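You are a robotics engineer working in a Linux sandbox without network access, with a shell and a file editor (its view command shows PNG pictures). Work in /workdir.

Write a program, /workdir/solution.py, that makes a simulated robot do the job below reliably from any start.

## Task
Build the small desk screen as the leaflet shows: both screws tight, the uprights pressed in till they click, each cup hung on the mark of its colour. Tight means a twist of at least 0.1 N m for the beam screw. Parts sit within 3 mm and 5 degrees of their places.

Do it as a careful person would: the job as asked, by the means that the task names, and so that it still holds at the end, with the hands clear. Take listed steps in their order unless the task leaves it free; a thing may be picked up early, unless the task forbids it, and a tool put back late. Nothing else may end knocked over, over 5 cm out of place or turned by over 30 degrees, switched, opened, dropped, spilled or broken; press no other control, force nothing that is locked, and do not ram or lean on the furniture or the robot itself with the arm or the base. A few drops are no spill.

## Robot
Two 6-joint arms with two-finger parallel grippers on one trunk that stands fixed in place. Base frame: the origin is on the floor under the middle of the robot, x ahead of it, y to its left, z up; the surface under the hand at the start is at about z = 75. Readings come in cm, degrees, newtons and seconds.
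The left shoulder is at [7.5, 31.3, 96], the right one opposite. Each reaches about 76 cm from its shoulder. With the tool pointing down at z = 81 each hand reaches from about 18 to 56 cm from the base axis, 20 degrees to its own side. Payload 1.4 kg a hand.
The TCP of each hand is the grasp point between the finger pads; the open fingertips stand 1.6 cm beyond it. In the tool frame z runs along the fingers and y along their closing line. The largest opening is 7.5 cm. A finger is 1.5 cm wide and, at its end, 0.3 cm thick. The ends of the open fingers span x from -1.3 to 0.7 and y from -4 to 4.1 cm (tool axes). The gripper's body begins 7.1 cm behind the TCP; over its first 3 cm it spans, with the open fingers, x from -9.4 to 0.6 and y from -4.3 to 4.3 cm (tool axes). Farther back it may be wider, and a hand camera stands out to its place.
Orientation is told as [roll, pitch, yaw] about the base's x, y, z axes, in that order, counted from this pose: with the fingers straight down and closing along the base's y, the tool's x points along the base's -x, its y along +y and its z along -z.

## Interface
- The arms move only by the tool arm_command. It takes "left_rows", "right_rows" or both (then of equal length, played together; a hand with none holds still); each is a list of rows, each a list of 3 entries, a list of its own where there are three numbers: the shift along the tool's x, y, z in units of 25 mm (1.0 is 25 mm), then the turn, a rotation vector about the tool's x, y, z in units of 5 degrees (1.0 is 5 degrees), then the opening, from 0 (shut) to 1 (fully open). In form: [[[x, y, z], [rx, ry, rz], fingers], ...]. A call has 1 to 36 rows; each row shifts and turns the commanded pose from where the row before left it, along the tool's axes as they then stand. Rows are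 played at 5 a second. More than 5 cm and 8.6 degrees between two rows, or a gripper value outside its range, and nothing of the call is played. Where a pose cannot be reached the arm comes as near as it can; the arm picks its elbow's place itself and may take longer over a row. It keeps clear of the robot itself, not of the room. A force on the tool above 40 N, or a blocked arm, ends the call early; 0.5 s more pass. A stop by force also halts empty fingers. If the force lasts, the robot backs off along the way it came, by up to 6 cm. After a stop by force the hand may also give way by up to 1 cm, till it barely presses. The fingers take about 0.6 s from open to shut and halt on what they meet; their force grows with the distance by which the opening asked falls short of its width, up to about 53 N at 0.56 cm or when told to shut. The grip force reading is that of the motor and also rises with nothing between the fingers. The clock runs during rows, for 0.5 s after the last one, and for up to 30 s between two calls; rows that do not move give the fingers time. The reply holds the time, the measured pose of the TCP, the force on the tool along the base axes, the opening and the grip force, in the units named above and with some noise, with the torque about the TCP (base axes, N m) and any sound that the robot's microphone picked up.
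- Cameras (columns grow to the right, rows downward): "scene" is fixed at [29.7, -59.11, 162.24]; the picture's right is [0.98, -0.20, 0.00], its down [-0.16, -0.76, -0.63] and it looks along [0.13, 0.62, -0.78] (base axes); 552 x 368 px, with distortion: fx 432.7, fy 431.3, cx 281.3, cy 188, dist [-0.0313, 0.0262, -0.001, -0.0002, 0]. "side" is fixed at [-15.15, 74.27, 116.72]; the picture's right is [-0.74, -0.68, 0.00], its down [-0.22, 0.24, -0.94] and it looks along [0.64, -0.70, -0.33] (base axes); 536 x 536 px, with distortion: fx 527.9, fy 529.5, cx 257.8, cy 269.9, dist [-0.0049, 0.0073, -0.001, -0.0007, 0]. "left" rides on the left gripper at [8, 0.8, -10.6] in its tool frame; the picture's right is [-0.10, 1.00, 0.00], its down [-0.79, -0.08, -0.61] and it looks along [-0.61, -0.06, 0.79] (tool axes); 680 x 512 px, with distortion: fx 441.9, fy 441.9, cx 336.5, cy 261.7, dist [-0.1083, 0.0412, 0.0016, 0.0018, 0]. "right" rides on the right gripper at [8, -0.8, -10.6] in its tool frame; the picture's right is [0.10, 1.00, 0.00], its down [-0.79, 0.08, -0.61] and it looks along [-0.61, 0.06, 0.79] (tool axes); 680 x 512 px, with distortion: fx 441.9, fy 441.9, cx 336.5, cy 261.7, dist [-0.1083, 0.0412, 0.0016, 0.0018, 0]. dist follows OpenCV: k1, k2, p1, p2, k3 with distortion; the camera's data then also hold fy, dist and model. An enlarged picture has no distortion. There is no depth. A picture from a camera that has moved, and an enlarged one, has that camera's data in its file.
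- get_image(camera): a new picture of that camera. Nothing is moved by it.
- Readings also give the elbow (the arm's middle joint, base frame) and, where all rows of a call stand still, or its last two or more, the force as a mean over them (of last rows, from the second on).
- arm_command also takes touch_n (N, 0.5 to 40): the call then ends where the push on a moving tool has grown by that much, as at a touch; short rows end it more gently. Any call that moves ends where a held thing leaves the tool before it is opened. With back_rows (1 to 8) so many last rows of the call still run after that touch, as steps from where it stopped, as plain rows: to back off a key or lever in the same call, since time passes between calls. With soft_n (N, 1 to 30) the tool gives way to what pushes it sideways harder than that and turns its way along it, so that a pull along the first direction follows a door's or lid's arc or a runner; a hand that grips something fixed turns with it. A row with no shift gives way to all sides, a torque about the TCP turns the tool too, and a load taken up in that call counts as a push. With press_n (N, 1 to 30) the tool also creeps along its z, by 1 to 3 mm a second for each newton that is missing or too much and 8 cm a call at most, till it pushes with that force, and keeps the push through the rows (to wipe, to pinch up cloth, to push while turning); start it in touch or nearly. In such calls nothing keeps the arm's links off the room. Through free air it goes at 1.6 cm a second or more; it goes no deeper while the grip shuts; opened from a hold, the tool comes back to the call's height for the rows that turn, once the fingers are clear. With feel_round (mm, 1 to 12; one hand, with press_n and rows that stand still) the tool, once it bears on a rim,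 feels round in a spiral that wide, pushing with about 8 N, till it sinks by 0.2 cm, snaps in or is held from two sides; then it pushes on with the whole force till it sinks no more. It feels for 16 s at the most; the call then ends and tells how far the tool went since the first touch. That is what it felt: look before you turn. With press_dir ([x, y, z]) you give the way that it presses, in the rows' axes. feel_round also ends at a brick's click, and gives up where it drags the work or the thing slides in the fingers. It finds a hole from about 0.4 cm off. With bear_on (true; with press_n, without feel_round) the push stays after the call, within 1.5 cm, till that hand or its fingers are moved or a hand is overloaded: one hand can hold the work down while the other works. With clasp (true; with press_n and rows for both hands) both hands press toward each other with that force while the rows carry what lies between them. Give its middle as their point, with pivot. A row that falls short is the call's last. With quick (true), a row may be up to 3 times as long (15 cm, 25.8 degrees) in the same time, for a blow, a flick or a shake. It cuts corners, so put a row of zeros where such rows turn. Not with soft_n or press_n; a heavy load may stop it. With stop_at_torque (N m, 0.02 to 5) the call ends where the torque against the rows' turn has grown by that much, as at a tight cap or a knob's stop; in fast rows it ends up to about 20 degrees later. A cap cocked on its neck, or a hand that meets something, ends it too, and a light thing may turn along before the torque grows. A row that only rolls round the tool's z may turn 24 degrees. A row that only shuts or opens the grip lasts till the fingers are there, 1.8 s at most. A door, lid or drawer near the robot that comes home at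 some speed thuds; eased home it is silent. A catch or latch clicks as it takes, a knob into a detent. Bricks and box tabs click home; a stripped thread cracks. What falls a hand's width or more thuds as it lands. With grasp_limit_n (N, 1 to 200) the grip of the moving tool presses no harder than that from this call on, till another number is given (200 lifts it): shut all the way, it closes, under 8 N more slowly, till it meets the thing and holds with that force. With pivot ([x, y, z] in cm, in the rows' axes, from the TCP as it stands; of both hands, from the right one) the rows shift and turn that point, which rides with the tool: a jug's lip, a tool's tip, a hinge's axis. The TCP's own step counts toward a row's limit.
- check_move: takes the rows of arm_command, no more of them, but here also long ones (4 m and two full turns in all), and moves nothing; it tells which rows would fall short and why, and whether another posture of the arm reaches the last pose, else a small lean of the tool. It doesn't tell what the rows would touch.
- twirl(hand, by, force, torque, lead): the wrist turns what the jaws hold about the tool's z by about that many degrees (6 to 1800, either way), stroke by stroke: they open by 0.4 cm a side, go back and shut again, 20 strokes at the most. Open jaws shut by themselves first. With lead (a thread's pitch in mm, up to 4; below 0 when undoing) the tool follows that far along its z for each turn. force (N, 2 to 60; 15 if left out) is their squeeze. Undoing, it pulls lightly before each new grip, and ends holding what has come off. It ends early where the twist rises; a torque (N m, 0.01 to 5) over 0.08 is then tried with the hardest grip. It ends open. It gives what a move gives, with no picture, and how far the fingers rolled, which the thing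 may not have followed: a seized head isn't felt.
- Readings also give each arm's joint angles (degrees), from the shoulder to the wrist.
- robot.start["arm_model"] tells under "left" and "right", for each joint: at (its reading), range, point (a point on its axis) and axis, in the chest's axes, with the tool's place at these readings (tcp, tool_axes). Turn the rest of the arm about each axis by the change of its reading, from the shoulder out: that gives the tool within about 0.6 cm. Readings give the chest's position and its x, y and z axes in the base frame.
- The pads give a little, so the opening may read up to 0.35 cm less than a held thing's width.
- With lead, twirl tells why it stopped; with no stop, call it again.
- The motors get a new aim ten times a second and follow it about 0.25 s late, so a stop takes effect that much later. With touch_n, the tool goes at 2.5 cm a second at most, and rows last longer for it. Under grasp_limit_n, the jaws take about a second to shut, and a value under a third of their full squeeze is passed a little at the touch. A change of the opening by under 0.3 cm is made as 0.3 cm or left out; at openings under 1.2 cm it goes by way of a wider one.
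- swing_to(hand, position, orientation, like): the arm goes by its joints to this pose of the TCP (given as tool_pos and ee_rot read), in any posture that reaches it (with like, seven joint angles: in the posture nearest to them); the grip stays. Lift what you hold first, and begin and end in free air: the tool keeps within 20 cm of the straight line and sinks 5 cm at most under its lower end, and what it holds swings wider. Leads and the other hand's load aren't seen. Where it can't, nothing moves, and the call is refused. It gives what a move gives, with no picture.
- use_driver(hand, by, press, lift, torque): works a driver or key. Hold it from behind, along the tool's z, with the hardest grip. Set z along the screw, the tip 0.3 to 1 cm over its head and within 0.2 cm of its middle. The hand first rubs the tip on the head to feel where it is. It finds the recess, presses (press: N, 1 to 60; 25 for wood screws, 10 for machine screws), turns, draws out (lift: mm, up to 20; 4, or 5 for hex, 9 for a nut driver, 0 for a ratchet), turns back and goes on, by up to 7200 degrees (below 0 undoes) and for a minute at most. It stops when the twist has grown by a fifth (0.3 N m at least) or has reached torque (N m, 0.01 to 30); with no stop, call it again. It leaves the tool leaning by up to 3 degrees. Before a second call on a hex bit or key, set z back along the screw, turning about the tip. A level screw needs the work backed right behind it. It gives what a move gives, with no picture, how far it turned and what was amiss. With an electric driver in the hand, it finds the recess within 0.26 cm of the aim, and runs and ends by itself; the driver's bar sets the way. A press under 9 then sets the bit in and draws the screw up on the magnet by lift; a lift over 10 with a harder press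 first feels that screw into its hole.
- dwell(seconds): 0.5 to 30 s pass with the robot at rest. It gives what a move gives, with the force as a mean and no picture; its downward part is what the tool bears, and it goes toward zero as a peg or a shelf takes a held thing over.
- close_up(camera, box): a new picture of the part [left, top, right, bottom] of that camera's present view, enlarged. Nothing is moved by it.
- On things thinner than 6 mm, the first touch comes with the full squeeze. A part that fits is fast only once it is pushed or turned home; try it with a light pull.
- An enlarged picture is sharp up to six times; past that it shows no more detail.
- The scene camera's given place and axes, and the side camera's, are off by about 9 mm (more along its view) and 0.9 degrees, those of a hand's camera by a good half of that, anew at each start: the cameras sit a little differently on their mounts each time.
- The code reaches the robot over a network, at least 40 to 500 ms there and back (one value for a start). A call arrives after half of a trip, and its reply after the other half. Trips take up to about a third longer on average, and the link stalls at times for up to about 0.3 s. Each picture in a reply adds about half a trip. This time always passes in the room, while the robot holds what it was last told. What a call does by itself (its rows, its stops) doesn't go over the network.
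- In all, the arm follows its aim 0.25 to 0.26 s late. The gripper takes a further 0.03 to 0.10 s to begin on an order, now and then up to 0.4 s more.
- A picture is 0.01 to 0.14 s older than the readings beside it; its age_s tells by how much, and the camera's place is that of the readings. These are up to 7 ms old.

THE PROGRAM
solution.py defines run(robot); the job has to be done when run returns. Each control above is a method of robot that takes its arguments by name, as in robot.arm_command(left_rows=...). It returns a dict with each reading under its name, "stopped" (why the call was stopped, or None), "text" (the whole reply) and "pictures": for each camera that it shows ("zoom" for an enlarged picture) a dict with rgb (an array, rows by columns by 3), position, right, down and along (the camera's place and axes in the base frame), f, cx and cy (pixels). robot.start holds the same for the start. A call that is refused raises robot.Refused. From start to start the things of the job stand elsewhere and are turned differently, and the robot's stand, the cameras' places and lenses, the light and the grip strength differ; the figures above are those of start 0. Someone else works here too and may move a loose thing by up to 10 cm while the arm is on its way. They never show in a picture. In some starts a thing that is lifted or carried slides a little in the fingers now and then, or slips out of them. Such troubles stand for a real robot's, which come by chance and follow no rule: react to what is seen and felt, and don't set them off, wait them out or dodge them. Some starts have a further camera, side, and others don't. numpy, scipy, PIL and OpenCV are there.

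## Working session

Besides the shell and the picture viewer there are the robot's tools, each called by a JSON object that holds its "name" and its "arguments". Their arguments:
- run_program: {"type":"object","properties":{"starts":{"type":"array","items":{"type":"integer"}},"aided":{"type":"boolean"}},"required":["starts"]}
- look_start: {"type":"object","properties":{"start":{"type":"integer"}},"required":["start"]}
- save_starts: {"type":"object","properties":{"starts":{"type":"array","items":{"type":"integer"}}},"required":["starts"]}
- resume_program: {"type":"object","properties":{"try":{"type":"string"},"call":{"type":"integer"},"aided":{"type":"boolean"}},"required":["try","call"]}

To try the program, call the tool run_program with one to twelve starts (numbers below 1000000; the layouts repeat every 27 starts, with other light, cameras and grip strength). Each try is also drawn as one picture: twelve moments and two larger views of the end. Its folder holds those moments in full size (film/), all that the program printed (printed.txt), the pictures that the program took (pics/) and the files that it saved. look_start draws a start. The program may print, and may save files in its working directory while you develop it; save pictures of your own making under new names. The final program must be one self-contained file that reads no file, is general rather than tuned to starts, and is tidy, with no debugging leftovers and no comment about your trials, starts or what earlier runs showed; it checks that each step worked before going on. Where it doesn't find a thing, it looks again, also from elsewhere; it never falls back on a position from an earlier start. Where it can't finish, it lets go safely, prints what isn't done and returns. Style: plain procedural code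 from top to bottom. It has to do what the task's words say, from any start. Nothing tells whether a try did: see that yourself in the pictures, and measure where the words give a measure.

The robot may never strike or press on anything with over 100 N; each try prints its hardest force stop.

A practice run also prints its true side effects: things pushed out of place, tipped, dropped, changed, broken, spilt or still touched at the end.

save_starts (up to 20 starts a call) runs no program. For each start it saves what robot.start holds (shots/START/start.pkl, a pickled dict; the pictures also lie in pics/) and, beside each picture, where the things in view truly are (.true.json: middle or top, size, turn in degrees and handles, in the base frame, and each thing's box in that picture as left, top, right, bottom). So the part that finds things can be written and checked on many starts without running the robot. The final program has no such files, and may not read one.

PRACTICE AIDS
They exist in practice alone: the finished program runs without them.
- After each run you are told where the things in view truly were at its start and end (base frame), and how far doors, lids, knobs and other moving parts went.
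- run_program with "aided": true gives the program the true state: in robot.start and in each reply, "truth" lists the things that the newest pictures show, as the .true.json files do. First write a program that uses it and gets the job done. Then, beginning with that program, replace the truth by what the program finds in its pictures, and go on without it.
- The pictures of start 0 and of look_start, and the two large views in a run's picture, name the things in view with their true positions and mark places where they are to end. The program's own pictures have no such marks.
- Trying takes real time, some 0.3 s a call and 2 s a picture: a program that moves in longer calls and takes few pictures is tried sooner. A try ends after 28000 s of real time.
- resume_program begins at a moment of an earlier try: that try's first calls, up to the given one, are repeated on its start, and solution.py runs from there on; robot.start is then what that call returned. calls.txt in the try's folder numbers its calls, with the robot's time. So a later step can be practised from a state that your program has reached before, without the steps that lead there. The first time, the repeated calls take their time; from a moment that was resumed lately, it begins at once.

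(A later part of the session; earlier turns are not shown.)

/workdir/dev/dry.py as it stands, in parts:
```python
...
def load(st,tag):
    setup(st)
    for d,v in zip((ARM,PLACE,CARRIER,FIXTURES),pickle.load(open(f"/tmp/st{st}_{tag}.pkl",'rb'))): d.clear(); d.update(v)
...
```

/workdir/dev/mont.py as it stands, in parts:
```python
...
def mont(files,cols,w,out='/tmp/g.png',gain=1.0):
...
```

View /workdir/runs/036_start1/film.png

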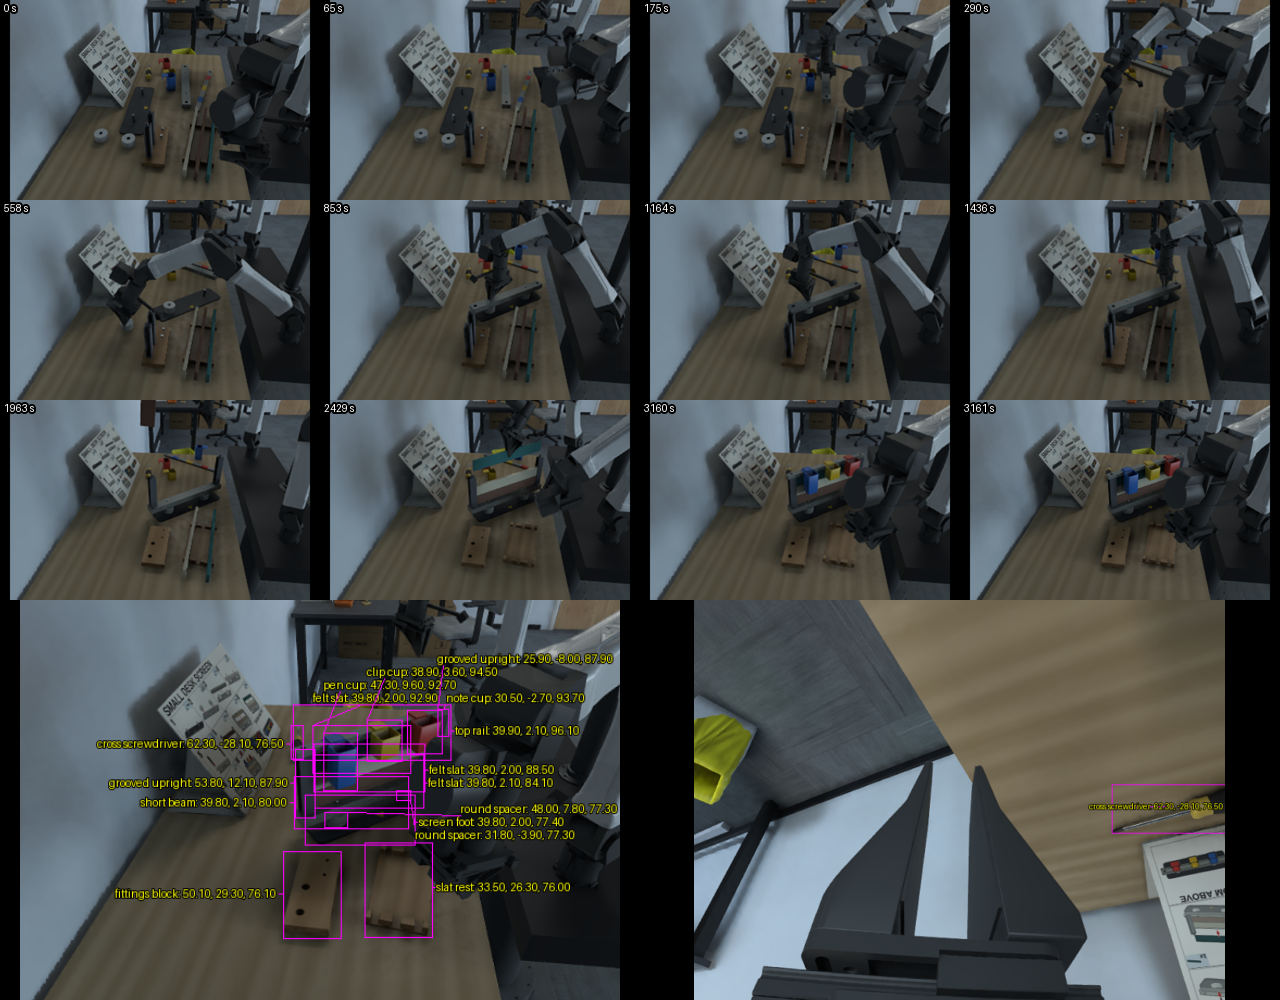

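```bash
cd /workdir/dev; W=150 ./tv 036_start4 "track\|travel\|viewpoint\|margin" | awk '/===== beam/{p=1} p' | head -90
```

```text
===== beam
  grasp left beam appeal -647.94 -304.47 7.25 at [2.00 0.00 2.14] lean 30.00 4.00
  grasp right beam appeal 8.00 8.00 8.00 at [0.00 0.00 2.00] lean 0.00 4.00
  is there beam 1.00
  is there beam 1.00
   settle right [-0.04 -0.06 -0.02 0.44 -0.22 0.04] 5
  gripped beam 3.99 4.00 [0.03 0.04 0.02 -0.39 0.20 -0.04]
  in hand beam [0.03 0.01 0.02 -0.66 -0.39 -0.10] 3.99
  watch right beam (1.00 0.87) [-0.43 0.23 3.17 -0.28 0.83 0.17]
  watch left beam (0.86 0.93) [-0.52 0.17 3.03 -1.47 1.02 0.17]
   settle right [0.00 0.04 -0.00 0.17 -0.21 -0.03] 5
  watch right beam (0.97 0.96) [-0.10 -0.13 1.24 -0.16 0.23 0.35]
  watch left beam (0.89 0.94) [-0.10 -0.14 1.21 -0.15 0.24 0.36]
   settle right [0.00 -0.04 0.05 -0.55 -0.29 0.02] 15
  watch right beam (0.98 0.97) [-0.03 0.02 1.15 0.59 0.13 0.13]
  watch left beam (0.88 0.89) [-0.02 0.01 1.14 0.61 0.13 0.11]
   settle right [-0.01 0.03 0.06 0.34 -0.29 -0.01] 8
  watch right beam (1.00 1.00) [-0.10 -0.25 1.19 -0.42 0.35 0.30]
  watch left beam (0.89 0.92) [-0.13 -0.26 1.16 -0.47 0.40 0.28]
   settle right [0.03 -0.01 0.18 -0.42 0.01 -0.00] 15
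  watch right beam (0.96 1.00) [-0.05 0.00 1.01 0.42 -0.18 0.01]
  watch left beam (0.91 0.69) [-0.04 0.02 1.00 0.52 -0.12 -0.06]
   settle right [0.00 0.01 0.05 -0.41 0.05 0.00] 6
  watch right beam (0.93 1.00) [-0.10 -0.06 1.20 0.39 -0.01 0.10]
  watch left beam (0.92 0.93) [-0.09 -0.05 1.21 0.30 0.03 0.04]
   dip 0.20 [-0.24 -0.08 1.22 0.23 0.33 0.04]
   dip 0.60 [-0.08 -0.07 0.94 0.24 -0.12 0.04]
   dip 1.00 [-0.14 -0.07 0.78 0.24 -0.15 0.03]
   dip 1.50 [0.08 -0.05 0.26 0.28 -0.67 0.03]
  watch right beam (0.99 0.99) [0.07 -0.04 0.21 0.25 -0.68 0.07]
  watch left beam (0.90 0.91) [0.05 -0.04 0.17 0.24 -0.61 0.03]
ENTER beam 0 1.00 [0.07 0.28] [0.05 -0.04 0.17 0.24 -0.61 0.03]
CHECKPOINT entered_beam call 432 t 832.60 cpu 92.31
LOWER [-0.01 -0.13 -0.07 -0.05 -0.11 0.04]
  watch right beam (0.87 1.00) [0.05 -0.10 -0.05 -0.01 -0.07 0.15]
  watch left beam (0.95 0.88) [0.09 -0.08 -0.03 0.03 -0.01 0.05]
  watch left beam (0.85 0.86) [0.11 -0.07 -0.01 -0.16 0.10 0.18]
CHECK beam [0.11 -0.07 -0.01 -0.16 0.10 0.18] [0.11 -0.10 0.01 0.11 -0.04 -0.03]
PUT beam True ((beam [-0.39 -0.66 0.08] -0.79 0))
CHECKPOINT done_beam call 450 t 871.50 cpu 95.36
===== screw 1
  grasp left screw 1 appeal 8.00 8.00 8.00 at [0.00 0.00 1.55] lean 0.00 1.10
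  grasp right screw 1 appeal -1754.63 -860.31 -110.56 at [0.00 0.00 1.55] lean 0.00 1.10
  is there screw 1 0.92
  is there screw 1 0.90
   settle left [0.01 -0.00 -0.05 -0.18 0.12 0.06] 10
  gripped screw 1 0.94 1.10 [-0.01 0.00 0.02 0.18 -0.10 -0.06]
  in hand screw 1 [0.03 0.01 0.01 0.67 1.72 -0.08] 0.94
  watch left screw 1 (0.94 0.96 0.94) [0.00 0.04 4.26 0.16 0.01 -0.12]
  watch right screw 1 (0.94 0.98 0.92) [0.06 0.08 4.40 0.20 0.06 -0.09]
   settle left [0.03 0.00 -0.06 0.30 -0.58 0.17] 8
  watch left screw 1 (0.96 0.97 0.96) [0.04 0.03 2.25 -0.47 0.53 -0.25]
  watch right screw 1 (0.95 0.97 0.93) [0.04 0.05 2.26 -0.44 0.55 -0.25]
   dip 0.20 [0.01 0.05 2.23 -0.48 0.63 -0.25]
   dip 0.60 [0.09 -0.08 1.69 -1.10 0.35 -0.28]
   dip 1.00 [0.11 -0.13 1.09 -1.54 0.13 -0.28]
  watch left screw 1 (0.96 0.95 0.95) [0.08 -0.10 1.11 -1.47 0.19 -0.25]
  watch right screw 1 (0.95 0.97 0.92) [0.08 -0.10 1.12 -1.40 0.16 -0.25]
ENTER screw 1 0 2.00 [1.12] [0.08 -0.10 1.12 -1.40 0.16 -0.25]
CHECKPOINT entered_screw 1 call 501 t 957.30 cpu 104.45
LOWER [0.08 -0.05 0.58 -0.44 -0.10 -0.03]
  watch left screw 1 (0.97 0.96 0.89) [0.08 -0.12 0.59 -0.50 -0.22 0.04]
  watch right screw 1 (0.96 0.99 0.92) [0.08 -0.12 0.59 -0.47 -0.26 0.04]
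REPLY 510 arm_command stopped in row 1 (left hand): the force on the tool passed its limit at 40 N (the readings are from after the stop); the command
STOPPED left stopped in row 1 (left hand): the force on the tool passed its limit at 40 N (the readings are from after the stop); the commanded pose i
CHECKPOINT in_screw 1 call 511 t 981.10 cpu 106.40
   settle left [-0.23 0.16 -0.49 0.59 0.27 0.05] 7
STROKE h 0.10 ((81.60 -110.00)) w 0.00 [] head [0.37 0.27 2.25]
   settle left [-0.18 0.17 -0.47 0.45 0.03 0.04] 7
STROKE h -0.01 ((81.60 -109.00)) w 0.00 [] head [0.31 0.15 2.01]
   settle left [-0.10 0.09 -0.19 0.05 -0.77 0.33] 7
STROKE h -0.08 ((81.50 -123.00)) w 0.00 [] head [0.31 -0.15 1.99]
   settle left [0.20 -0.09 -0.22 -0.19 -1.18 -0.05] 7
STROKE h -0.17 ((81.40 -129.00)) w 0.00 [] head [0.33 -0.37 2.03]
   settle left [0.05 -0.04 -0.27 -0.23 -0.64 -0.39] 7
STROKE h -0.24 ((81.50 -126.00)) w 0.00 [] head [0.37 -0.29 2.02]
   settle left [0.10 -0.06 -0.16 -0.42 -0.76 -0.82] 7
STROKE h -0.27 ((81.40 -130.00)) w 0.00 [] head [0.34 -0.26 1.96]
   settle left [-0.01 0.03 -0.10 -0.53 -0.66 -0.11] 5
STROKE h -0.30 ((81.40 -130.00)) w 0.00 [] head [0.32 -0.11 1.94]
   settle left [-0.01 -0.02 -0.14 -0.56 -0.59 -0.22] 7
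STROKE h -0.32 ((81.40 -132.00)) w 0.00 [] head [0.33 -0.06 1.89]
   settle left [-0.09 0.06 -0.03 -0.71 -0.61 0.04] 2
STROKE h -0.31 ((81.40 -138.00)) w 0.00 [] head [0.31 0.13 1.80]
   settle left [0.07 -0.04 0.02 -0.92 -1.07 0.16] 2
STROKE h -0.32 () w 0.00 [] head [0.64 0.44 1.61]
   settle left [-0.06 -0.01 -0.01 -1.17 -0.45 0.11] 2
STROKE h -0.32 () w 0.00 [] head [0.39 0.05 1.77]
   settle left [-0.07 0.03 -0.06 -1.15 -0.23 0.05] 3
STROKE h -0.32 () w 0.00 [] head [0.31 -0.11 1.72]
```

View /workdir/runs/036_start4/film.png

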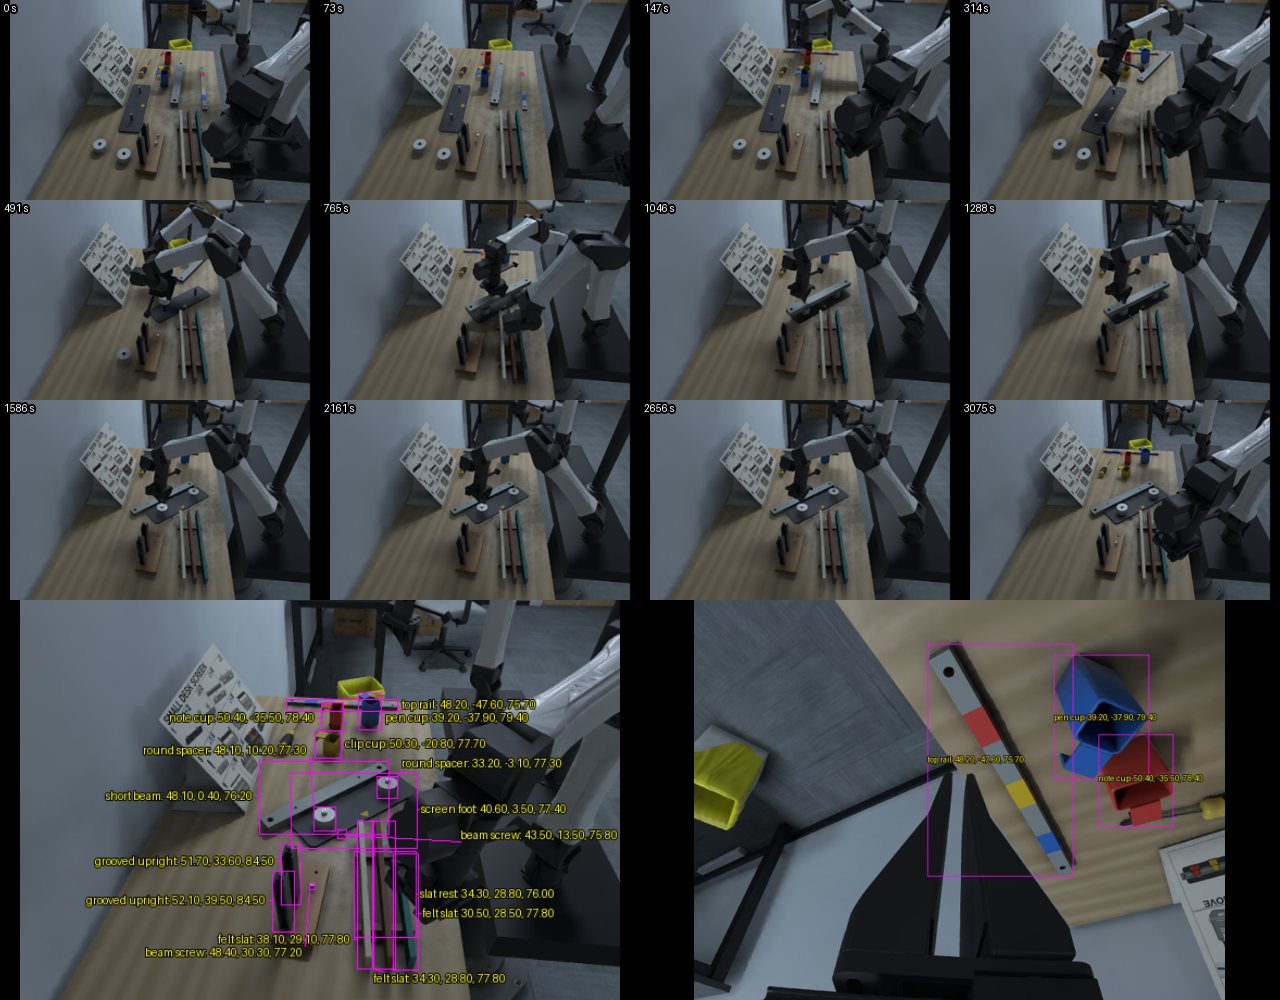

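```bash
cd /workdir/runs/036_start4; python3 - <<'E'
import pickle,numpy as np
np.set_printoptions(precision=2,suppress=True,linewidth=170)
v,log=pickle.load(open('log.pkl','rb'))
for n,name,k,r,aim in log:
    if 500<=n<=522: print(n,name,k if name!='swing_to' else '',round(r['time'],1),r['left_tool_pos'],r['left_ft_force'],r['left_opening'],r['left_finger_force'],(r['stopped'] or '')[:40])
E
grep -an "" trace.txt | awk '/entered_screw 1/{p=1} p' | head -48 | cut -c1-190; ls ov_05[0-3]*
```

```text
1010:CHECKPOINT entered_screw 1 call 501 t 957.30 cpu 104.45
1011:  track left 4 miss [0.16 0.17 -0.55 0.92 -0.03 0.05] screw 1 [0.00 -0.31 -0.17 0.01 -0.15 -0.01]
1012:LOWER [0.08 -0.05 0.58 -0.44 -0.10 -0.03]
1013:   follow left foot 584 0.97 1.03 [-0.02 0.06 -0.03 0.10 0.09 -0.05] 
1014:   follow left beam 351 0.96 0.30 [0.01 -0.00 -0.00 0.01 0.01 -0.04] 
1015:   follow left screw 1 109 0.89 0.01 [-0.00 -0.00 -0.00 0.03 -0.03 -0.00] 
1016:  SHOW 503 left 2 t 963.80
1017:  watch left screw 1 (0.97 0.96 0.89) [0.08 -0.12 0.59 -0.50 -0.22 0.04] sd [0.04 0.02 0.05 0.49 0.56 2.56]
1018:   follow right foot 814 0.96 0.18 [0.01 0.01 -0.00 0.01 -0.04 0.01] 
1019:   follow right beam 539 0.99 0.05 [-0.00 -0.00 -0.00 -0.01 -0.01 0.01] 
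1020:   follow right screw 1 69 0.92 0.04 [-0.00 0.00 -0.00 0.02 -0.04 -0.00] 
1021:  SHOW 505 right 2 t 963.80
1022:  watch right screw 1 (0.96 0.99 0.92) [0.08 -0.12 0.59 -0.47 -0.26 0.04] sd [0.04 0.02 0.03 0.47 0.54 2.56]
1023:  travel right [-35.00 0.00 105.00 65.00 0.00 0.00] corners 2
1024:  track right 22 miss [0.07 -0.14 -0.09 -0.11 0.29 -0.13]
1025:REPLY 510 arm_command stopped in row 1 (left hand): the force on the tool passed its limit at 40 N (the readings are from after the stop); the commanded pose is now the measured one
1026:STOPPED left stopped in row 1 (left hand): the force on the tool passed its limit at 40 N (the readings are from after the stop); the commanded pose is now the measured one
1027:  track left 11 miss [0.21 0.80 -0.26 0.78 -0.13 -0.02]
1028:CHECKPOINT in_screw 1 call 511 t 981.10 cpu 106.40
1029:  travel left [-26.38 49.51 61.88 71.03 14.94 84.00] corners 2
1030:  track left 6 miss [-0.01 -0.49 0.24 -0.14 -0.44 0.30]
1031:   follow left foot 673 0.80 15.35 [-0.22 0.02 -0.04 -0.31 0.06 0.29] 
1032:   follow left beam 289 0.92 3.55 [-0.02 0.04 -0.00 0.01 0.01 0.01] 
1033:   follow left screw 1 181 0.67 15.91 [0.05 -0.05 -0.37 0.07 0.07 0.00] 
1034:  SHOW 515 left 2 t 986.00
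1035:  track left 8 miss [0.11 -0.48 0.13 -0.18 -0.38 -0.20]
1036:  track left 2 miss [0.01 -0.08 0.12 -0.00 -0.10 -0.10]
1037:   follow left foot 609 0.82 14.92 [-0.12 -0.08 -0.09 -0.44 0.12 0.14] 
1038:   follow left beam 231 0.96 3.08 [0.00 0.04 0.00 0.02 0.03 -0.01] 
1039:   follow left screw 1 181 0.66 1.91 [0.01 -0.02 -0.07 0.00 -0.00 0.00] 
1040:  SHOW 520 left 2 t 994.10
1041:   settle left [-0.03 0.12 -0.71 0.63 0.29 0.07]
1042:    pulse left [0.00 0.45 0.00 -0.36 0.45 0.17] got [0.04 0.22 0.03 -0.70 0.42 0.22] thr [0.91 1.18 1.00 1.01 1.25 0.96]
1043:   settle left [-0.30 0.13 -0.57 0.60 0.82 -0.06]
1044:    pulse left [0.00 0.45 0.00 0.38 -0.28 -0.25] got [0.06 0.09 -0.14 0.19 -0.31 -0.07] thr [0.91 1.27 1.00 0.86 1.01 0.85]
1045:   settle left [-0.27 0.13 -0.54 0.59 0.70 -0.08]
1046:    pulse left [0.00 0.45 0.00 0.27 -0.04 -0.18] got [0.03 0.12 -0.17 0.13 -0.03 -0.11] thr [0.91 1.35 1.00 1.01 1.02 0.93]
1047:   settle left [-0.27 0.13 -0.51 0.58 0.62 -0.09]
1048:    pulse left [0.00 0.45 0.00 0.29 -0.03 -0.07] got [-0.01 0.01 -0.03 0.05 -0.00 0.01] thr [0.91 1.43 1.00 1.16 1.04 1.03]
1049:   settle left [-0.26 0.12 -0.52 0.56 0.58 -0.09]
1050:    pulse left [0.00 0.45 0.00 0.26 -0.03 -0.08] got [0.00 0.18 -0.30 0.22 -0.19 -0.03] thr [0.91 1.52 1.00 1.22 0.87 1.08]
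1051:   settle left [-0.25 0.18 -0.50 0.66 0.40 -0.10]
1052:    pulse left [0.00 0.45 0.00 0.30 0.35 -0.05] got [0.06 0.12 -0.21 0.20 0.06 -0.17] thr [0.91 1.60 1.00 1.38 1.36 0.95]
1053:   settle left [-0.23 0.16 -0.49 0.59 0.27 0.05]
1054:STROKE h 0.10 ((81.60 -110.00)) w 0.00 [] head [0.37 0.27 2.25]
1055:  track left 2 miss [-0.03 -0.03 0.02 -0.02 0.01 0.08]
1056:   follow left foot 661 0.82 2.12 [-0.09 -0.10 -0.01 -0.12 0.03 0.21] 
1057:   follow left beam 259 0.94 0.35 [-0.01 -0.00 0.00 0.02 0.02 0.04] 
ov_0500_right.jpg
ov_0501_right.jpg
ov_0503_left.jpg
ov_0504_left.jpg
ov_0505_right.jpg
ov_0506_right.jpg
ov_0515_left.jpg
ov_0516_left.jpg
ov_0520_left.jpg
ov_0521_left.jpg
ov_0535_left.jpg
ov_0536_left.jpgTraceback (most recent call last):
  File "<stdin>", line 5, in <module>
KeyError: 'time'
```

```bash
cd /workdir/runs/036_start4; python3 - <<'E'
import pickle,numpy as np,sys
sys.path.insert(0,'/workdir/dev')
import mont
np.set_printoptions(precision=2,suppress=True,linewidth=170)
v,log=pickle.load(open('log.pkl','rb'))
for n,name,k,r,aim in log:
    if 500<=n<=522 and 'time' in r: print(n,name,k if name!='swing_to' else '',round(r['time'],1),r['left_tool_pos'],r['left_ft_force'],r['left_opening'],r['left_finger_force'],(r['stopped'] or '')[:40])
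E
cat /workdir/dev/mont.py; cd /workdir/dev; python3 -c "
import mont
d='/workdir/runs/036_start4/'
mont.mont([d+f for f in ['ov_0504_left.jpg','ov_0506_right.jpg','ov_0515_left.jpg','ov_0516_left.jpg']])"
```

```text
502 arm_command {} 963.8 [46.68, 9.79, 82.89] [4.8, -1.9, 3.3] 0.94 52.7 
507 arm_command {} 973.7 [46.72, 9.76, 82.88] [3.6, -2.5, 2.4] 0.94 53.3 
508 swing_to  974.8 [46.73, 9.75, 82.88] [4.1, -2.2, 3.2] 0.94 53.2 
509 arm_command {} 976.2 [46.71, 9.69, 82.9] [1.4, -0.4, 1.0] 0.94 52.5 
510 arm_command {'grasp_limit_n': 200} 977.4 [46.16, 9.0, 83.15] [0.7, -0.7, 0.1] 2.06 0.2 stopped in row 1 (left hand): the force 
511 arm_command {} 981.1 [45.99, 9.31, 88.68] [-0.5, -0.4, -1.3] 2.55 0.0 
512 swing_to  982.2 [45.98, 9.27, 88.67] [1.6, 1.1, 0.7] 2.55 0.0 
513 arm_command {} 984.9 [46.84, 9.65, 85.5] [-5.3, 3.6, -0.5] 2.55 0.1 
514 swing_to  986.0 [46.8, 9.66, 85.53] [-0.5, 0.5, -0.7] 2.55 0.0 
517 arm_command {} 991.1 [46.97, 9.68, 83.45] [-2.0, 1.9, -0.1] 2.55 0.0 
518 arm_command {} 993.0 [46.92, 9.68, 83.47] [-0.1, -0.3, -0.6] 2.55 0.0 
519 swing_to  994.1 [46.92, 9.67, 83.47] [1.0, 0.4, -0.7] 2.55 0.1 
522 arm_command {} 997.4 [47.21, 9.7, 83.27] [1.2, -0.7, -0.4] 2.55 0.1 
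import sys,cv2,numpy as np,glob
def mont(files,cols,w,out='/tmp/g.png',gain=1.0):
    ims=[]
    for f in files:
        im=cv2.imread(f) if isinstance(f,str) else f
        h=int(w*512/680); im=cv2.resize(im,(w,h),interpolation=cv2.INTER_AREA if im.shape[1]>w else cv2.INTER_CUBIC)
        if gain!=1: im=(255*(im/255.)**(1/gain)).astype(np.uint8)
        if isinstance(f,str): cv2.putText(im,f.split('/')[-1][:-4],(3,14),0,0.45,(0,255,255),1)
        ims.append(im)
    while len(ims)%cols: ims.append(np.zeros_like(ims[0]))
    cv2.imwrite(out,np.vstack([np.hstack(ims[i:i+cols]) for i in range(0,len(ims),cols)]))
def picfiles(n):
    run=glob.glob(f'/workdir/runs/{int(n):03d}_*')[0]
    return sorted([f for f in glob.glob(f'{run}/pics/*.png') if '/000_' not in f],key=lambda f:int(f.split('/')[-1].split('_')[0]))
if __name__=='__main__':
    import os
    if os.path.exists('/tmp/g.png'): os.remove('/tmp/g.png')
    fs=picfiles(sys.argv[1])
    cols,w=int(sys.argv[2]),int(sys.argv[3])
    ids=[]
    for a in sys.argv[4].split(','):
        if '-' in a: x,y=a.split('-'); ids+=range(int(x),int(y)+1)
        else: ids.append(int(a))
    mont([fs[i] for i in ids],cols,w,gain=float(sys.argv[5]) if len(sys.argv)>5 else 1)Traceback (most recent call last):
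  File "<string>", line 4, in <module>
    mont.mont([d+f for f in ['ov_0504_left.jpg','ov_0506_right.jpg','ov_0515_left.jpg','ov_0516_left.jpg']])
    ~~~~~~~~~^^^^^^^^^^^^^^^^^^^^^^^^^^^^^^^^^^^^^^^^^^^^^^^^^^^^^^^^^^^^^^^^^^^^^^^^^^^^^^^^^^^^^^^^^^^^^^^
TypeError: mont() missing 2 required positional arguments: 'cols' and 'w'
```

```bash
cd /workdir/dev; cat > mg <<'E'
#!/usr/bin/env python3
# mg RUN cols w n1 n2 ... : montage of overlays (or raw with r prefix)
import sys,glob; sys.path.insert(0,'/workdir/dev'); import mont
d='/workdir/runs/'+sys.argv[1]+'/'
mont.mont([glob.glob(d+f'ov_{int(n):04d}_*')[0] for n in sys.argv[4:]],int(sys.argv[2]),int(sys.argv[3]))
E
chmod +x mg; ./mg 036_start4 2 560 504 506 515 516
```

```text
(no output)
```

View /tmp/g.png

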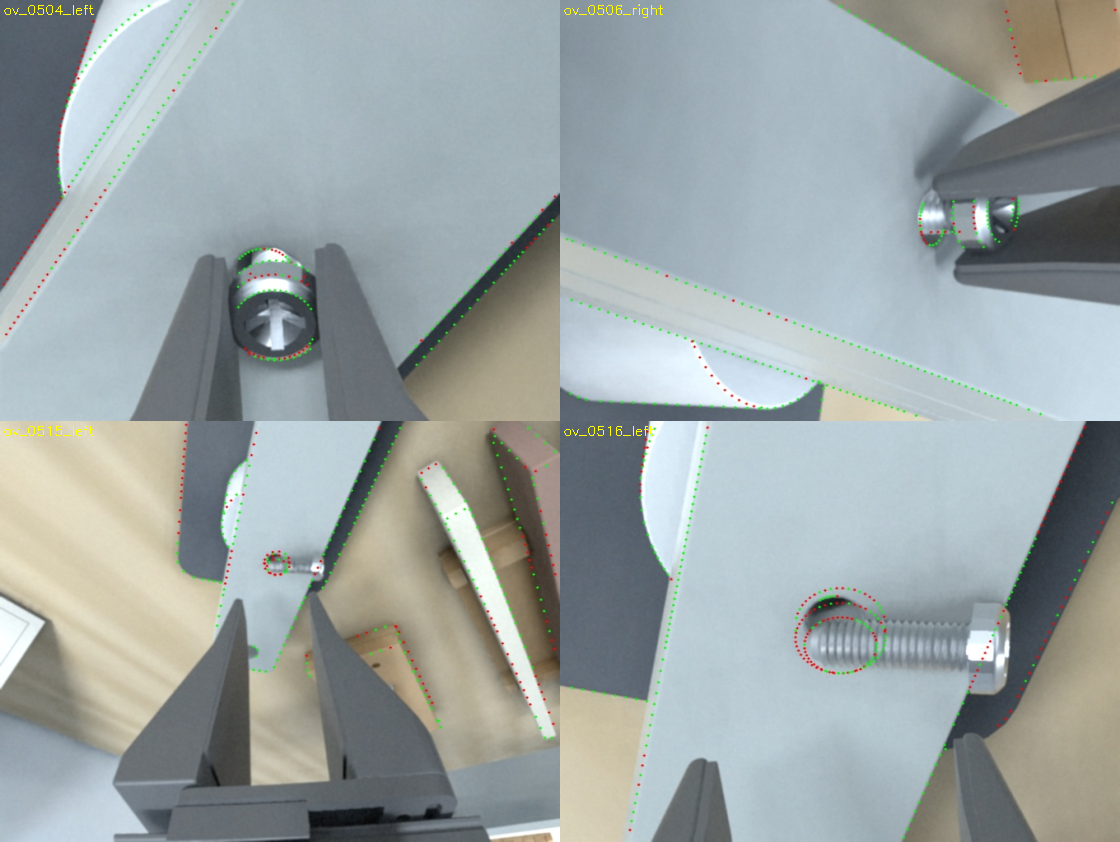

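```bash
cd /workdir/runs; for s in 1 2 3 4 5 6 7 8 9 10 11 12; do echo "== $s $(grep -a '^CHECK beam' 036_start$s/trace.txt | cut -c7-50)"; awk '/^===== screw/{n=0; k=1} /^===== upr/{k=0} k&&/watch .* screw/{w=$0} k&&/CHECKPOINT in_screw/{sub(/ sd .*/,"",w); sub(/.*\) /,"",w); printf "  %s ", w} k&&/^STROKE/{n++; if(n<=2){printf " | h%s %s w%s", $3, $4, $(NF-8)}} k&&/^PUT/{print "  strokes", n}' 036_start$s/trace.txt | head -3; done
```

```text
== 1 beam [0.03 -0.04 -0.03 -0.01 -0.02 0.09] [0.
  [0.12 -0.08 0.71 -0.23 -0.08 0.27]  | h0.51 ((80.80 ww | h0.45 ((80.80 ww  strokes 15
  [0.07 0.07 0.49 0.04 0.40 -0.30]  | h0.47 ((80.80 ww | h0.42 ((80.80 ww  strokes 16
== 2 beam [0.08 0.04 0.00 0.37 0.26 0.32] [0.08 -
  [0.12 -0.10 0.50 -0.47 -0.27 -0.29]  | h0.51 ((80.80 ww | h0.45 ((80.80 ww  strokes 15
  [-0.02 0.07 0.58 0.23 -0.04 -0.13]  | h0.50 ((80.80 ww | h0.45 ((80.80 ww  strokes 14
== 3 beam [0.00 -0.03 -0.01 0.10 0.08 0.01] [0.00
  [-0.04 0.04 0.53 0.08 0.06 0.44]  | h0.46 ((80.80 ww | h0.43 ((80.80 ww  strokes 15
  [0.06 0.08 0.56 0.09 0.08 -0.14]  | h0.47 ((80.80 ww | h0.42 ((80.80 ww  strokes 19
== 4 beam [0.11 -0.07 -0.01 -0.16 0.10 0.18] [0.1
  [0.08 -0.12 0.59 -0.47 -0.26 0.04]  | h0.10 ((81.60 w((81.60 | h-0.01 ((81.60 w((81.60  strokes 24
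  strokes 48
  strokes 72
== 5 beam [0.01 -0.01 -0.02 0.14 0.04 -0.03] [0.0
  [0.11 -0.10 0.64 -0.46 -0.25 -0.02]  | h0.48 ((80.80 ww | h0.44 ((80.80 ww  strokes 16
  [-0.03 0.10 0.60 0.34 -0.18 -0.13]  | h0.49 ((80.80 ww | h0.43 ((80.80 ww  strokes 14
== 6 beam [0.06 0.00 -0.03 0.53 -0.01 -0.10] [0.0
  [0.03 -0.11 0.62 -0.37 -0.20 -0.13]  | h0.53 ((80.80 ww | h0.49 ((80.80 ww  strokes 14
  [-0.02 0.06 0.56 0.15 0.05 -0.03]  | h0.48 ((80.80 ww | h0.45 ((80.80 ww  strokes 14
== 7 beam [0.06 -0.05 -0.03 -0.33 0.07 0.07] [0.0
  [0.15 -0.10 0.64 -0.55 0.59 -0.30]  | h0.51 ((80.80 ww | h0.49 ((80.80 ww  strokes 14
  [-0.05 0.05 0.54 -0.11 -0.02 -0.39]  | h0.48 ((80.80 ww | h0.43 ((80.80 ww  strokes 16
== 8 beam [-0.07 -0.06 -0.01 -0.19 0.01 0.00] [-0
  [0.01 -0.05 0.51 0.55 -0.56 0.54]  | h0.45 ((80.80 ww | h0.40 ((80.80 ww  strokes 15
  [-0.04 -0.07 0.61 -0.33 -0.07 -0.06]  | h0.40 ((80.80 ww | h0.35 ((80.80 ww  strokes 24
== 9 beam [0.01 -0.00 -0.01 0.74 -0.08 -0.12] [0.
  [0.11 -0.09 0.63 -0.63 0.13 -0.31]  | h0.48 ((80.80 ww | h0.45 ((80.80 ww  strokes 18
  [-0.01 0.08 0.51 0.01 0.51 -0.37]  | h0.50 ((80.80 ww | h0.44 ((80.80 ww  strokes 14
== 10 beam [-0.11 -0.03 -0.01 0.23 -0.07 -0.01] [-
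  [0.15 -0.11 0.64 -0.32 -0.00 -0.26]  | h0.44 ((80.80 ww | h0.40 ((80.80 ww  strokes 20
  [-0.05 -0.07 0.63 -0.43 0.27 -0.12]  | h0.43 ((80.80 ww | h0.36 ((80.80 ww  strokes 20
== 11 beam [0.06 0.01 -0.01 0.77 -0.00 -0.01] [0.0
  [0.14 -0.10 0.63 -0.42 -0.08 0.03]  | h0.51 ((80.80 ww | h0.47 ((80.80 ww  strokes 15
  [0.09 -0.11 0.60 0.02 0.32 -0.31]  | h0.49 ((80.80 ww | h0.43 ((80.80 ww  strokes 18
== 12 beam [-0.03 -0.08 0.01 -0.47 0.24 0.13] [-0.
  [0.08 0.07 0.52 0.27 -0.06 -0.01]  | h0.44 ((80.80 ww | h0.40 ((80.80 ww  strokes 14
  [0.01 0.08 0.55 0.18 -0.00 0.13]  | h0.48 ((80.80 ww | h0.41 ((80.80 ww  strokes 21
```

```bash
cd /workdir/runs; grep -a "^STROKE" 036_start1/trace.txt | cut -c1-130 | head -16;  grep -a "^STROKE" 036_start8/trace.txt | cut -c1-130 | tail -22
```

```text
STROKE h 0.51 ((80.80 -39.00)) w 0.94 [0.05 0.02 0.06] head [0.16 -0.01 1.74]
STROKE h 0.45 ((80.80 152.00)) w 0.96 [0.02 0.05 0.05] head [0.18 0.07 1.71]
STROKE h 0.41 ((80.80 -8.00)) w 0.94 [0.05 0.06 0.05] head [0.17 0.14 1.70]
STROKE h 0.36 ((80.70 180.00)) w 0.94 [0.08 0.04 0.03] head [0.17 0.15 1.75]
STROKE h 0.29 ((80.70 13.00)) w 0.96 [0.06 0.04 0.05] head [0.18 0.11 1.74]
STROKE h 0.23 ((80.60 -156.00)) w 0.96 [0.05 0.10 0.09] head [0.08 -0.20 1.70]
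STROKE h 0.16 ((80.60 38.00)) w 0.96 [0.04 0.03 0.07] head [0.11 -0.18 1.76]
STROKE h 0.09 ((80.50 -129.00)) w 0.94 [0.08 0.04 0.02] head [0.02 -0.18 1.75]
STROKE h 0.05 ((80.50 63.00)) w 0.94 [0.04 0.03 0.03] head [0.00 -0.17 1.77]
STROKE h 0.00 ((80.40 -103.00)) w 0.91 [0.02 0.05 0.05] head [0.06 -0.14 1.74]
STROKE h 0.00 ((80.40 93.00)) w 0.91 [0.07 0.05 0.19] head [0.19 -0.15 1.72]
STROKE h 0.16 ((80.40 93.00)) w 0.00 [] head [0.22 -0.01 2.00]
STROKE h 0.18 ((80.40 66.00)) w 0.91 [0.14 0.28 0.26] head [0.07 -0.12 1.73]
STROKE h 0.19 ((80.40 64.00)) w 0.91 [0.18 0.15 0.26] head [0.13 -0.09 1.68]
STROKE h 0.19 ((80.40 64.00)) w 0.91 [0.20 0.20 0.26] head [0.09 -0.09 1.75]
STROKE h 0.47 ((80.80 -50.00) (80.40 64.00)) w 0.96 [0.05 0.07 -0.00] head [0.19 -0.05 1.75]
STROKE h 0.29 ((80.80 -10.00) (80.40 68.00)) w 0.96 [0.05 0.06 0.05] head [0.33 0.07 1.68]
STROKE h 0.23 ((80.70 179.00) (80.40 68.00)) w 0.96 [0.09 0.10 0.06] head [0.29 0.12 1.64]
STROKE h 0.17 ((80.70 18.00) (80.40 68.00)) w 0.93 [0.04 0.07 0.04] head [0.30 0.13 1.64]
STROKE h 0.12 ((80.60 -153.00) (80.40 68.00)) w 0.93 [0.05 0.06 0.07] head [0.27 0.13 1.64]
STROKE h 0.07 ((80.60 39.00) (80.40 68.00)) w 0.96 [0.07 0.06 0.05] head [0.29 0.14 1.61]
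STROKE h 0.03 ((80.50 -123.00) (80.40 68.00)) w 0.93 [0.07 0.07 0.01] head [0.64 0.12 1.54]
STROKE h 0.00 ((80.50 68.00) (80.40 68.00)) w 0.90 [0.08 0.05 0.06] head [0.37 0.14 1.72]
STROKE h -0.01 ((80.40 -109.00) (80.40 68.00)) w 0.90 [0.05 0.01 0.07] head [0.39 0.11 1.69]
STROKE h -0.02 ((80.40 77.00) (80.40 68.00)) w 0.90 [0.04 0.16 0.26] head [0.16 0.13 1.69]
STROKE h 0.02 ((80.40 74.00) (80.40 68.00)) w 0.90 [0.25 0.16 0.14] head [0.09 0.08 1.79]
STROKE h 0.02 ((80.40 71.00) (80.40 68.00)) w 0.90 [0.24 0.18 0.07] head [0.23 0.07 1.82]
STROKE h 0.02 ((80.40 71.00) (80.40 68.00)) w 0.90 [0.18 0.11 0.01] head [0.22 0.05 1.81]
STROKE h 0.01 ((80.40 71.00) (80.40 68.00)) w 0.00 [0.03] head [0.50 0.21 2.11]
STROKE h 0.00 ((80.40 68.00) (80.40 68.00)) w 0.90 [0.23 0.06 0.14] head [0.10 0.07 1.72]
STROKE h 0.04 ((80.40 68.00) (80.40 68.00)) w 0.00 [0.02] head [0.42 0.04 2.09]
STROKE h 0.00 ((80.40 67.00) (80.40 68.00)) w 0.90 [0.26 0.08 0.13] head [0.12 0.08 1.71]
STROKE h 0.04 ((80.40 67.00) (80.40 68.00)) w 0.00 [0.02] head [0.54 -0.00 2.08]
STROKE h 0.00 ((80.40 67.00) (80.40 68.00)) w 0.90 [0.20 0.09 0.16] head [0.18 0.09 1.69]
STROKE h 0.04 ((80.40 67.00) (80.40 68.00)) w 0.00 [-0.00] head [0.17 0.17 2.03]
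STROKE h 0.00 ((80.40 66.00) (80.40 68.00)) w 0.90 [0.19 0.05 0.15] head [0.30 0.07 1.73]
STROKE h 0.05 ((80.40 66.00) (80.40 68.00)) w 0.00 [0.03] head [0.53 0.09 2.14]
STROKE h 0.00 ((80.40 66.00) (80.40 68.00)) w 0.87 [0.18 0.04 0.16] head [0.21 0.05 1.74]
```

```bash
cd /workdir/dev; W=140 ./tv 036_start2 "track\|viewpoint\|margin\|dip" | awk '/===== brown/{p=1} p' | cut -c1-140 | head -120
```

```text
===== brown slat
  grasp left brown slat appeal -52.66 -2.86 -6.83 at [-6.00 0.00 3.19] lean 30.00 1.20
  grasp right brown slat appeal -108.52 4.49 -34.43 at [6.00 0.00 3.13] lean 40.00 1.20
  stopover brown slat [42.65 -5.65 75.00] 41.22 appeal 6.33 8.00 6.33 cost 3.80 971
  grasp left brown slat appeal 8.00 8.00 8.00 at [0.00 0.00 3.05] lean 0.00 1.20
  grasp right brown slat appeal -1.17 4.49 8.00 at [6.00 0.00 3.13] lean 40.00 1.20
  travel left [13.99 9.96 125.64 43.28 -0.05 85.59] corners 2
  is there brown slat 0.99
  is there brown slat 0.88
   settle left [-0.09 0.09 -0.04 0.22 -0.32 -0.03] 5
  gripped brown slat 0.82 1.20 [0.06 -0.09 0.03 -0.21 0.24 0.04]
  in hand brown slat [-0.08 -0.11 0.02 1.22 0.28 -0.40] 0.82
  travel left [-49.23 62.35 48.20 66.70 -0.66 -86.77] corners 4
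  is there brown slat 0.98
  grasp left brown slat appeal -51.79 -2.86 -6.40 at [6.00 0.00 3.19] lean 30.00 1.20
  grasp right brown slat appeal 6.33 8.00 8.00 at [0.00 0.00 3.20] lean 25.00 1.20
  travel left [35.00 0.00 105.00 65.00 0.00 0.00] corners 3
  travel right [32.94 25.59 106.34 19.17 2.89 7.75] corners 2
  is there brown slat 0.83
  is there brown slat 0.81
   settle right [0.12 0.00 0.10 -0.08 0.30 0.10] 5
  gripped brown slat 0.79 1.20 [-0.12 0.00 -0.10 0.08 -0.30 -0.09]
  SLIPPED right brown slat 0.71 0.47 0.93 [-0.12 -0.09 0.20 2.29 2.27 0.45]
  in hand brown slat [-0.20 -0.08 0.00 2.34 2.33 0.36] 0.79
  travel right [45.76 28.69 59.92 59.90 -3.49 -0.67] corners 3
  travel left [22.77 -6.52 134.14 62.52 -74.87 86.30] corners 2
  watch right brown slat (0.84 0.84 0.00 0.97) [-0.18 0.33 17.16 -0.03 1.20 -0.13]
  watch left brown slat (0.81 0.84 0.92 0.93) [-0.40 0.38 17.00 1.00 2.70 -0.87]
   settle right [0.03 0.01 -0.15 0.07 -0.07 -0.00] 3
  SLIPPED right brown slat 0.60 0.25 0.86 [0.01 -0.00 0.22 -0.31 -0.21 0.40]
  watch right brown slat (0.89 0.89 0.00 0.86) [-0.02 -0.10 15.29 -0.33 0.03 0.52]
  watch left brown slat (0.90 0.91 0.88 0.90) [-0.01 -0.13 15.15 0.31 0.17 0.30]
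   settle right [0.02 -0.03 -0.13 -0.65 -0.07 -0.05] 2
  SLIPPED right brown slat 0.59 0.08 0.81 [0.02 0.02 0.15 -0.36 -0.44 0.37]
  watch right brown slat (0.89 0.89 0.00 0.81) [0.00 0.10 15.18 0.28 -0.33 0.18]
  watch left brown slat (0.90 0.92 0.90 0.90) [-0.00 0.05 15.10 0.77 0.17 -0.22]
  SLIPPED right brown slat 0.62 0.10 0.87 [0.04 0.02 0.13 -0.37 -0.67 0.38]
  watch right brown slat (0.89 0.88 0.00 0.87) [0.01 0.14 13.63 0.48 -2.37 0.06]
  watch left brown slat (0.90 0.92 0.88 0.88) [-0.03 0.05 13.49 0.76 -1.85 -0.24]
ENTER brown slat 0 14.60 [12.96 14.03] [-0.03 0.05 13.49 0.76 -1.85 -0.24]
   settle right [0.01 -0.03 -0.02 0.07 0.28 -0.00] 8
  SLIPPED right brown slat 0.63 0.03 0.77 [0.02 0.02 0.18 -0.29 -0.38 0.34]
  watch right brown slat (0.88 0.87 0.00 0.77) [-0.02 0.19 14.02 -0.31 -0.49 0.09]
  watch left brown slat (0.86 0.93 0.89 0.88) [-0.03 0.13 13.90 -0.22 -0.12 -0.23]
   settle right [0.05 -0.05 -0.05 0.55 0.09 -0.12] 2
  SLIPPED right brown slat 0.53 0.09 0.78 [0.09 0.01 0.19 -0.33 -1.62 0.41]
  watch right brown slat (0.87 0.82 0.00 0.78) [0.04 0.04 14.05 -0.83 -1.44 0.56]
  watch left brown slat (0.88 0.89 0.86 0.89) [-0.07 0.03 13.91 -0.49 -0.13 0.24]
  watch right brown slat (0.91 0.89 0.00 0.63) [-0.08 0.08 12.71 -0.51 -1.55 0.29]
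  watch left brown slat (0.87 0.85 0.89 0.86) [-0.07 0.05 12.64 -0.34 -1.78 0.20]
ENTER brown slat 0 13.50 [12.13 13.15] [-0.07 0.05 12.64 -0.34 -1.78 0.20]
CHECKPOINT entered_brown slat call 1187 t 2158.20 cpu 204.80
LOWER [0.10 0.15 10.11 0.01 -1.14 0.01]
LOWER [0.08 0.04 7.97 0.04 -1.03 0.05]
LOWER [0.08 0.04 5.96 -0.02 -0.55 -0.03]
LOWER [0.09 0.03 3.96 0.05 -0.42 0.03]
LOWER [0.07 0.02 1.94 0.02 -0.55 0.01]
LOWER [0.07 0.00 0.14 0.01 -0.48 0.01]
LOWER [-0.03 0.00 -0.00 0.01 -0.13 0.02]
  SLIPPED right brown slat 0.63 0.29 0.85 [0.06 0.01 0.25 -0.41 -1.01 0.52]
  watch right brown slat (0.93 0.00 0.00 0.85) [-0.03 0.12 0.26 -0.28 -0.80 0.48]
  watch left brown slat (0.87 0.94 0.88 0.67) [-0.38 0.05 -0.40 -0.27 0.34 0.30]
  travel left [35.00 0.00 105.00 65.00 0.00 0.00] corners 2
  travel right [-35.00 0.00 105.00 65.00 0.00 0.00] corners 2
  travel left [20.95 34.56 108.79 71.72 -72.12 62.49] corners 2
  watch left brown slat (0.83 0.94 0.98 0.93) [-0.36 0.07 -0.12 -0.25 0.43 0.31]
CHECK brown slat [-0.36 0.07 -0.12 -0.25 0.43 0.31] [-0.36 -0.02 -0.00 -0.36 0.16 -0.25]
PUT brown slat False ((brown slat [-0.28 0.40 -0.06] 0.75 0))
  grasp left brown slat appeal -53.34 -2.86 -7.17 at [6.00 0.00 3.19] lean 30.00 1.20
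  grasp right brown slat appeal 6.04 8.00 7.71 at [0.00 0.00 3.20] lean 25.00 1.20
  travel left [35.00 0.00 105.00 65.00 0.00 0.00] corners 2
  travel right [44.37 29.04 72.07 49.22 -0.00 0.21] corners 2
  is there brown slat 0.75
  is there brown slat 0.64
   settle right [0.09 -0.00 0.02 -0.01 -0.11 0.03] 2
  gripped brown slat 0.82 1.20 [-0.08 -0.02 -0.02 0.09 0.13 -0.06]
  SLIPPED right brown slat 0.57 0.31 0.85 [0.09 0.10 0.30 -2.37 -2.06 0.54]
  in hand brown slat [0.15 0.06 0.17 -2.45 -1.67 0.49] 0.82
  travel right [45.74 29.24 59.45 60.54 -3.41 -0.59] corners 2
  travel left [24.03 4.55 119.10 81.89 -77.44 63.32] corners 2
  watch right brown slat (0.89 0.89 0.00 0.90) [0.12 0.29 16.51 -0.20 -0.88 -0.14]
  watch left brown slat (0.89 0.90 0.84 0.88) [0.41 0.34 16.42 1.43 0.91 -0.99]
   settle right [-0.02 0.04 -0.12 -0.27 0.12 -0.08] 2
  SLIPPED right brown slat 0.66 0.10 0.79 [0.08 0.04 0.19 -0.55 -1.42 0.59]
  watch right brown slat (0.88 0.86 0.00 0.79) [0.09 -0.00 15.23 -0.15 -1.27 0.62]
  watch left brown slat (0.90 0.92 0.87 0.88) [-0.01 -0.06 15.06 0.50 -0.03 0.23]
  SLIPPED right brown slat 0.62 0.04 0.86 [0.04 0.02 0.22 -0.49 -0.69 0.50]
  watch right brown slat (0.87 0.88 0.00 0.86) [-0.04 0.05 13.95 0.18 -2.13 0.66]
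  watch left brown slat (0.89 0.93 0.84 0.83) [-0.02 -0.06 13.77 0.64 -1.55 0.32]
ENTER brown slat 0 14.60 [13.32 14.21] [-0.02 -0.06 13.77 0.64 -1.55 0.32]
   settle right [0.04 -0.04 -0.01 -0.12 0.36 0.08] 7
  SLIPPED right brown slat 0.56 0.05 0.81 [0.04 0.03 0.25 -0.38 -0.73 0.45]
  watch right brown slat (0.91 0.92 0.00 0.81) [-0.03 0.29 14.06 -0.10 -0.89 0.05]
  watch left brown slat (0.91 0.93 0.90 0.86) [-0.05 0.17 13.91 0.14 -0.33 -0.29]
   settle right [0.14 0.02 -0.04 0.13 0.08 -0.01] 5
  SLIPPED right brown slat 0.65 0.24 0.81 [0.04 -0.01 0.21 -0.50 -0.90 0.36]
  watch right brown slat (0.89 0.89 0.00 0.81) [-0.09 -0.21 14.08 -0.60 -0.75 0.58]
  watch left brown slat (0.87 0.91 0.84 0.85) [-0.10 -0.37 13.83 -0.13 -0.21 0.15]
   settle right [0.05 -0.02 0.02 0.06 0.27 0.08] 3
  watch right brown slat (0.87 0.83 0.00 0.69) [-0.05 0.07 13.84 -0.06 -0.27 -0.16]
  watch left brown slat (0.92 0.93 0.90 0.85) [-0.04 0.05 13.85 -0.16 -0.31 -0.22]
  SLIPPED right brown slat 0.56 0.25 0.76 [0.09 0.02 0.21 -0.66 -1.72 0.68]
  watch right brown slat (0.89 0.83 0.00 0.76) [0.07 0.09 13.06 -0.76 -3.03 0.38]
  watch left brown slat (0.90 0.94 0.87 0.85) [-0.03 0.01 12.88 -0.36 -1.53 -0.14]
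ENTER brown slat 0 13.50 [12.44 13.32] [-0.03 0.01 12.88 -0.36 -1.53 -0.14]
   settle right [0.01 -0.02 -0.07 0.35 0.02 -0.10] 3
  SLIPPED right brown slat 0.66 0.26 0.80 [0.04 0.03 0.27 -0.53 -0.76 0.66]
  watch right brown slat (0.91 0.90 0.00 0.80) [-0.09 0.13 14.09 -0.76 -0.66 0.51]
  watch left brown slat (0.91 0.94 0.88 0.85) [-0.11 0.04 13.99 -0.25 0.15 0.13]
  watch right brown slat (0.90 0.84 0.00 0.63) [-0.07 0.14 12.93 -0.20 -1.26 0.05]
  watch left brown slat (0.92 0.94 0.89 0.85) [-0.11 0.09 12.85 -0.15 -1.40 -0.07]
ENTER brown slat 1 13.50 [12.45 13.26] [-0.11 0.09 12.85 -0.15 -1.40 -0.07]
   settle right [0.02 -0.03 0.01 0.87 0.13 0.04] 4
  watch right brown slat (0.88 0.84 0.00 0.71) [-0.12 -0.18 13.88 -0.90 -0.06 0.04]
  watch left brown slat (0.93 0.94 0.92 0.87) [-0.11 -0.18 13.89 -0.93 -0.07 0.11]
  SLIPPED right brown slat 0.60 0.16 0.82 [0.05 0.03 0.15 -0.53 -0.86 0.60]
  watch right brown slat (0.87 0.88 0.00 0.82) [-0.05 -0.04 12.71 -1.29 -2.39 0.58]
  watch left brown slat (0.90 0.93 0.85 0.81) [-0.08 -0.14 12.60 -0.75 -1.51 0.14]
ENTER brown slat 2 13.50 [12.17 13.03] [-0.08 -0.14 12.60 -0.75 -1.51 0.14]
CHECKPOINT entered_brown slat call 1317 t 2356.30 cpu 234.44
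```

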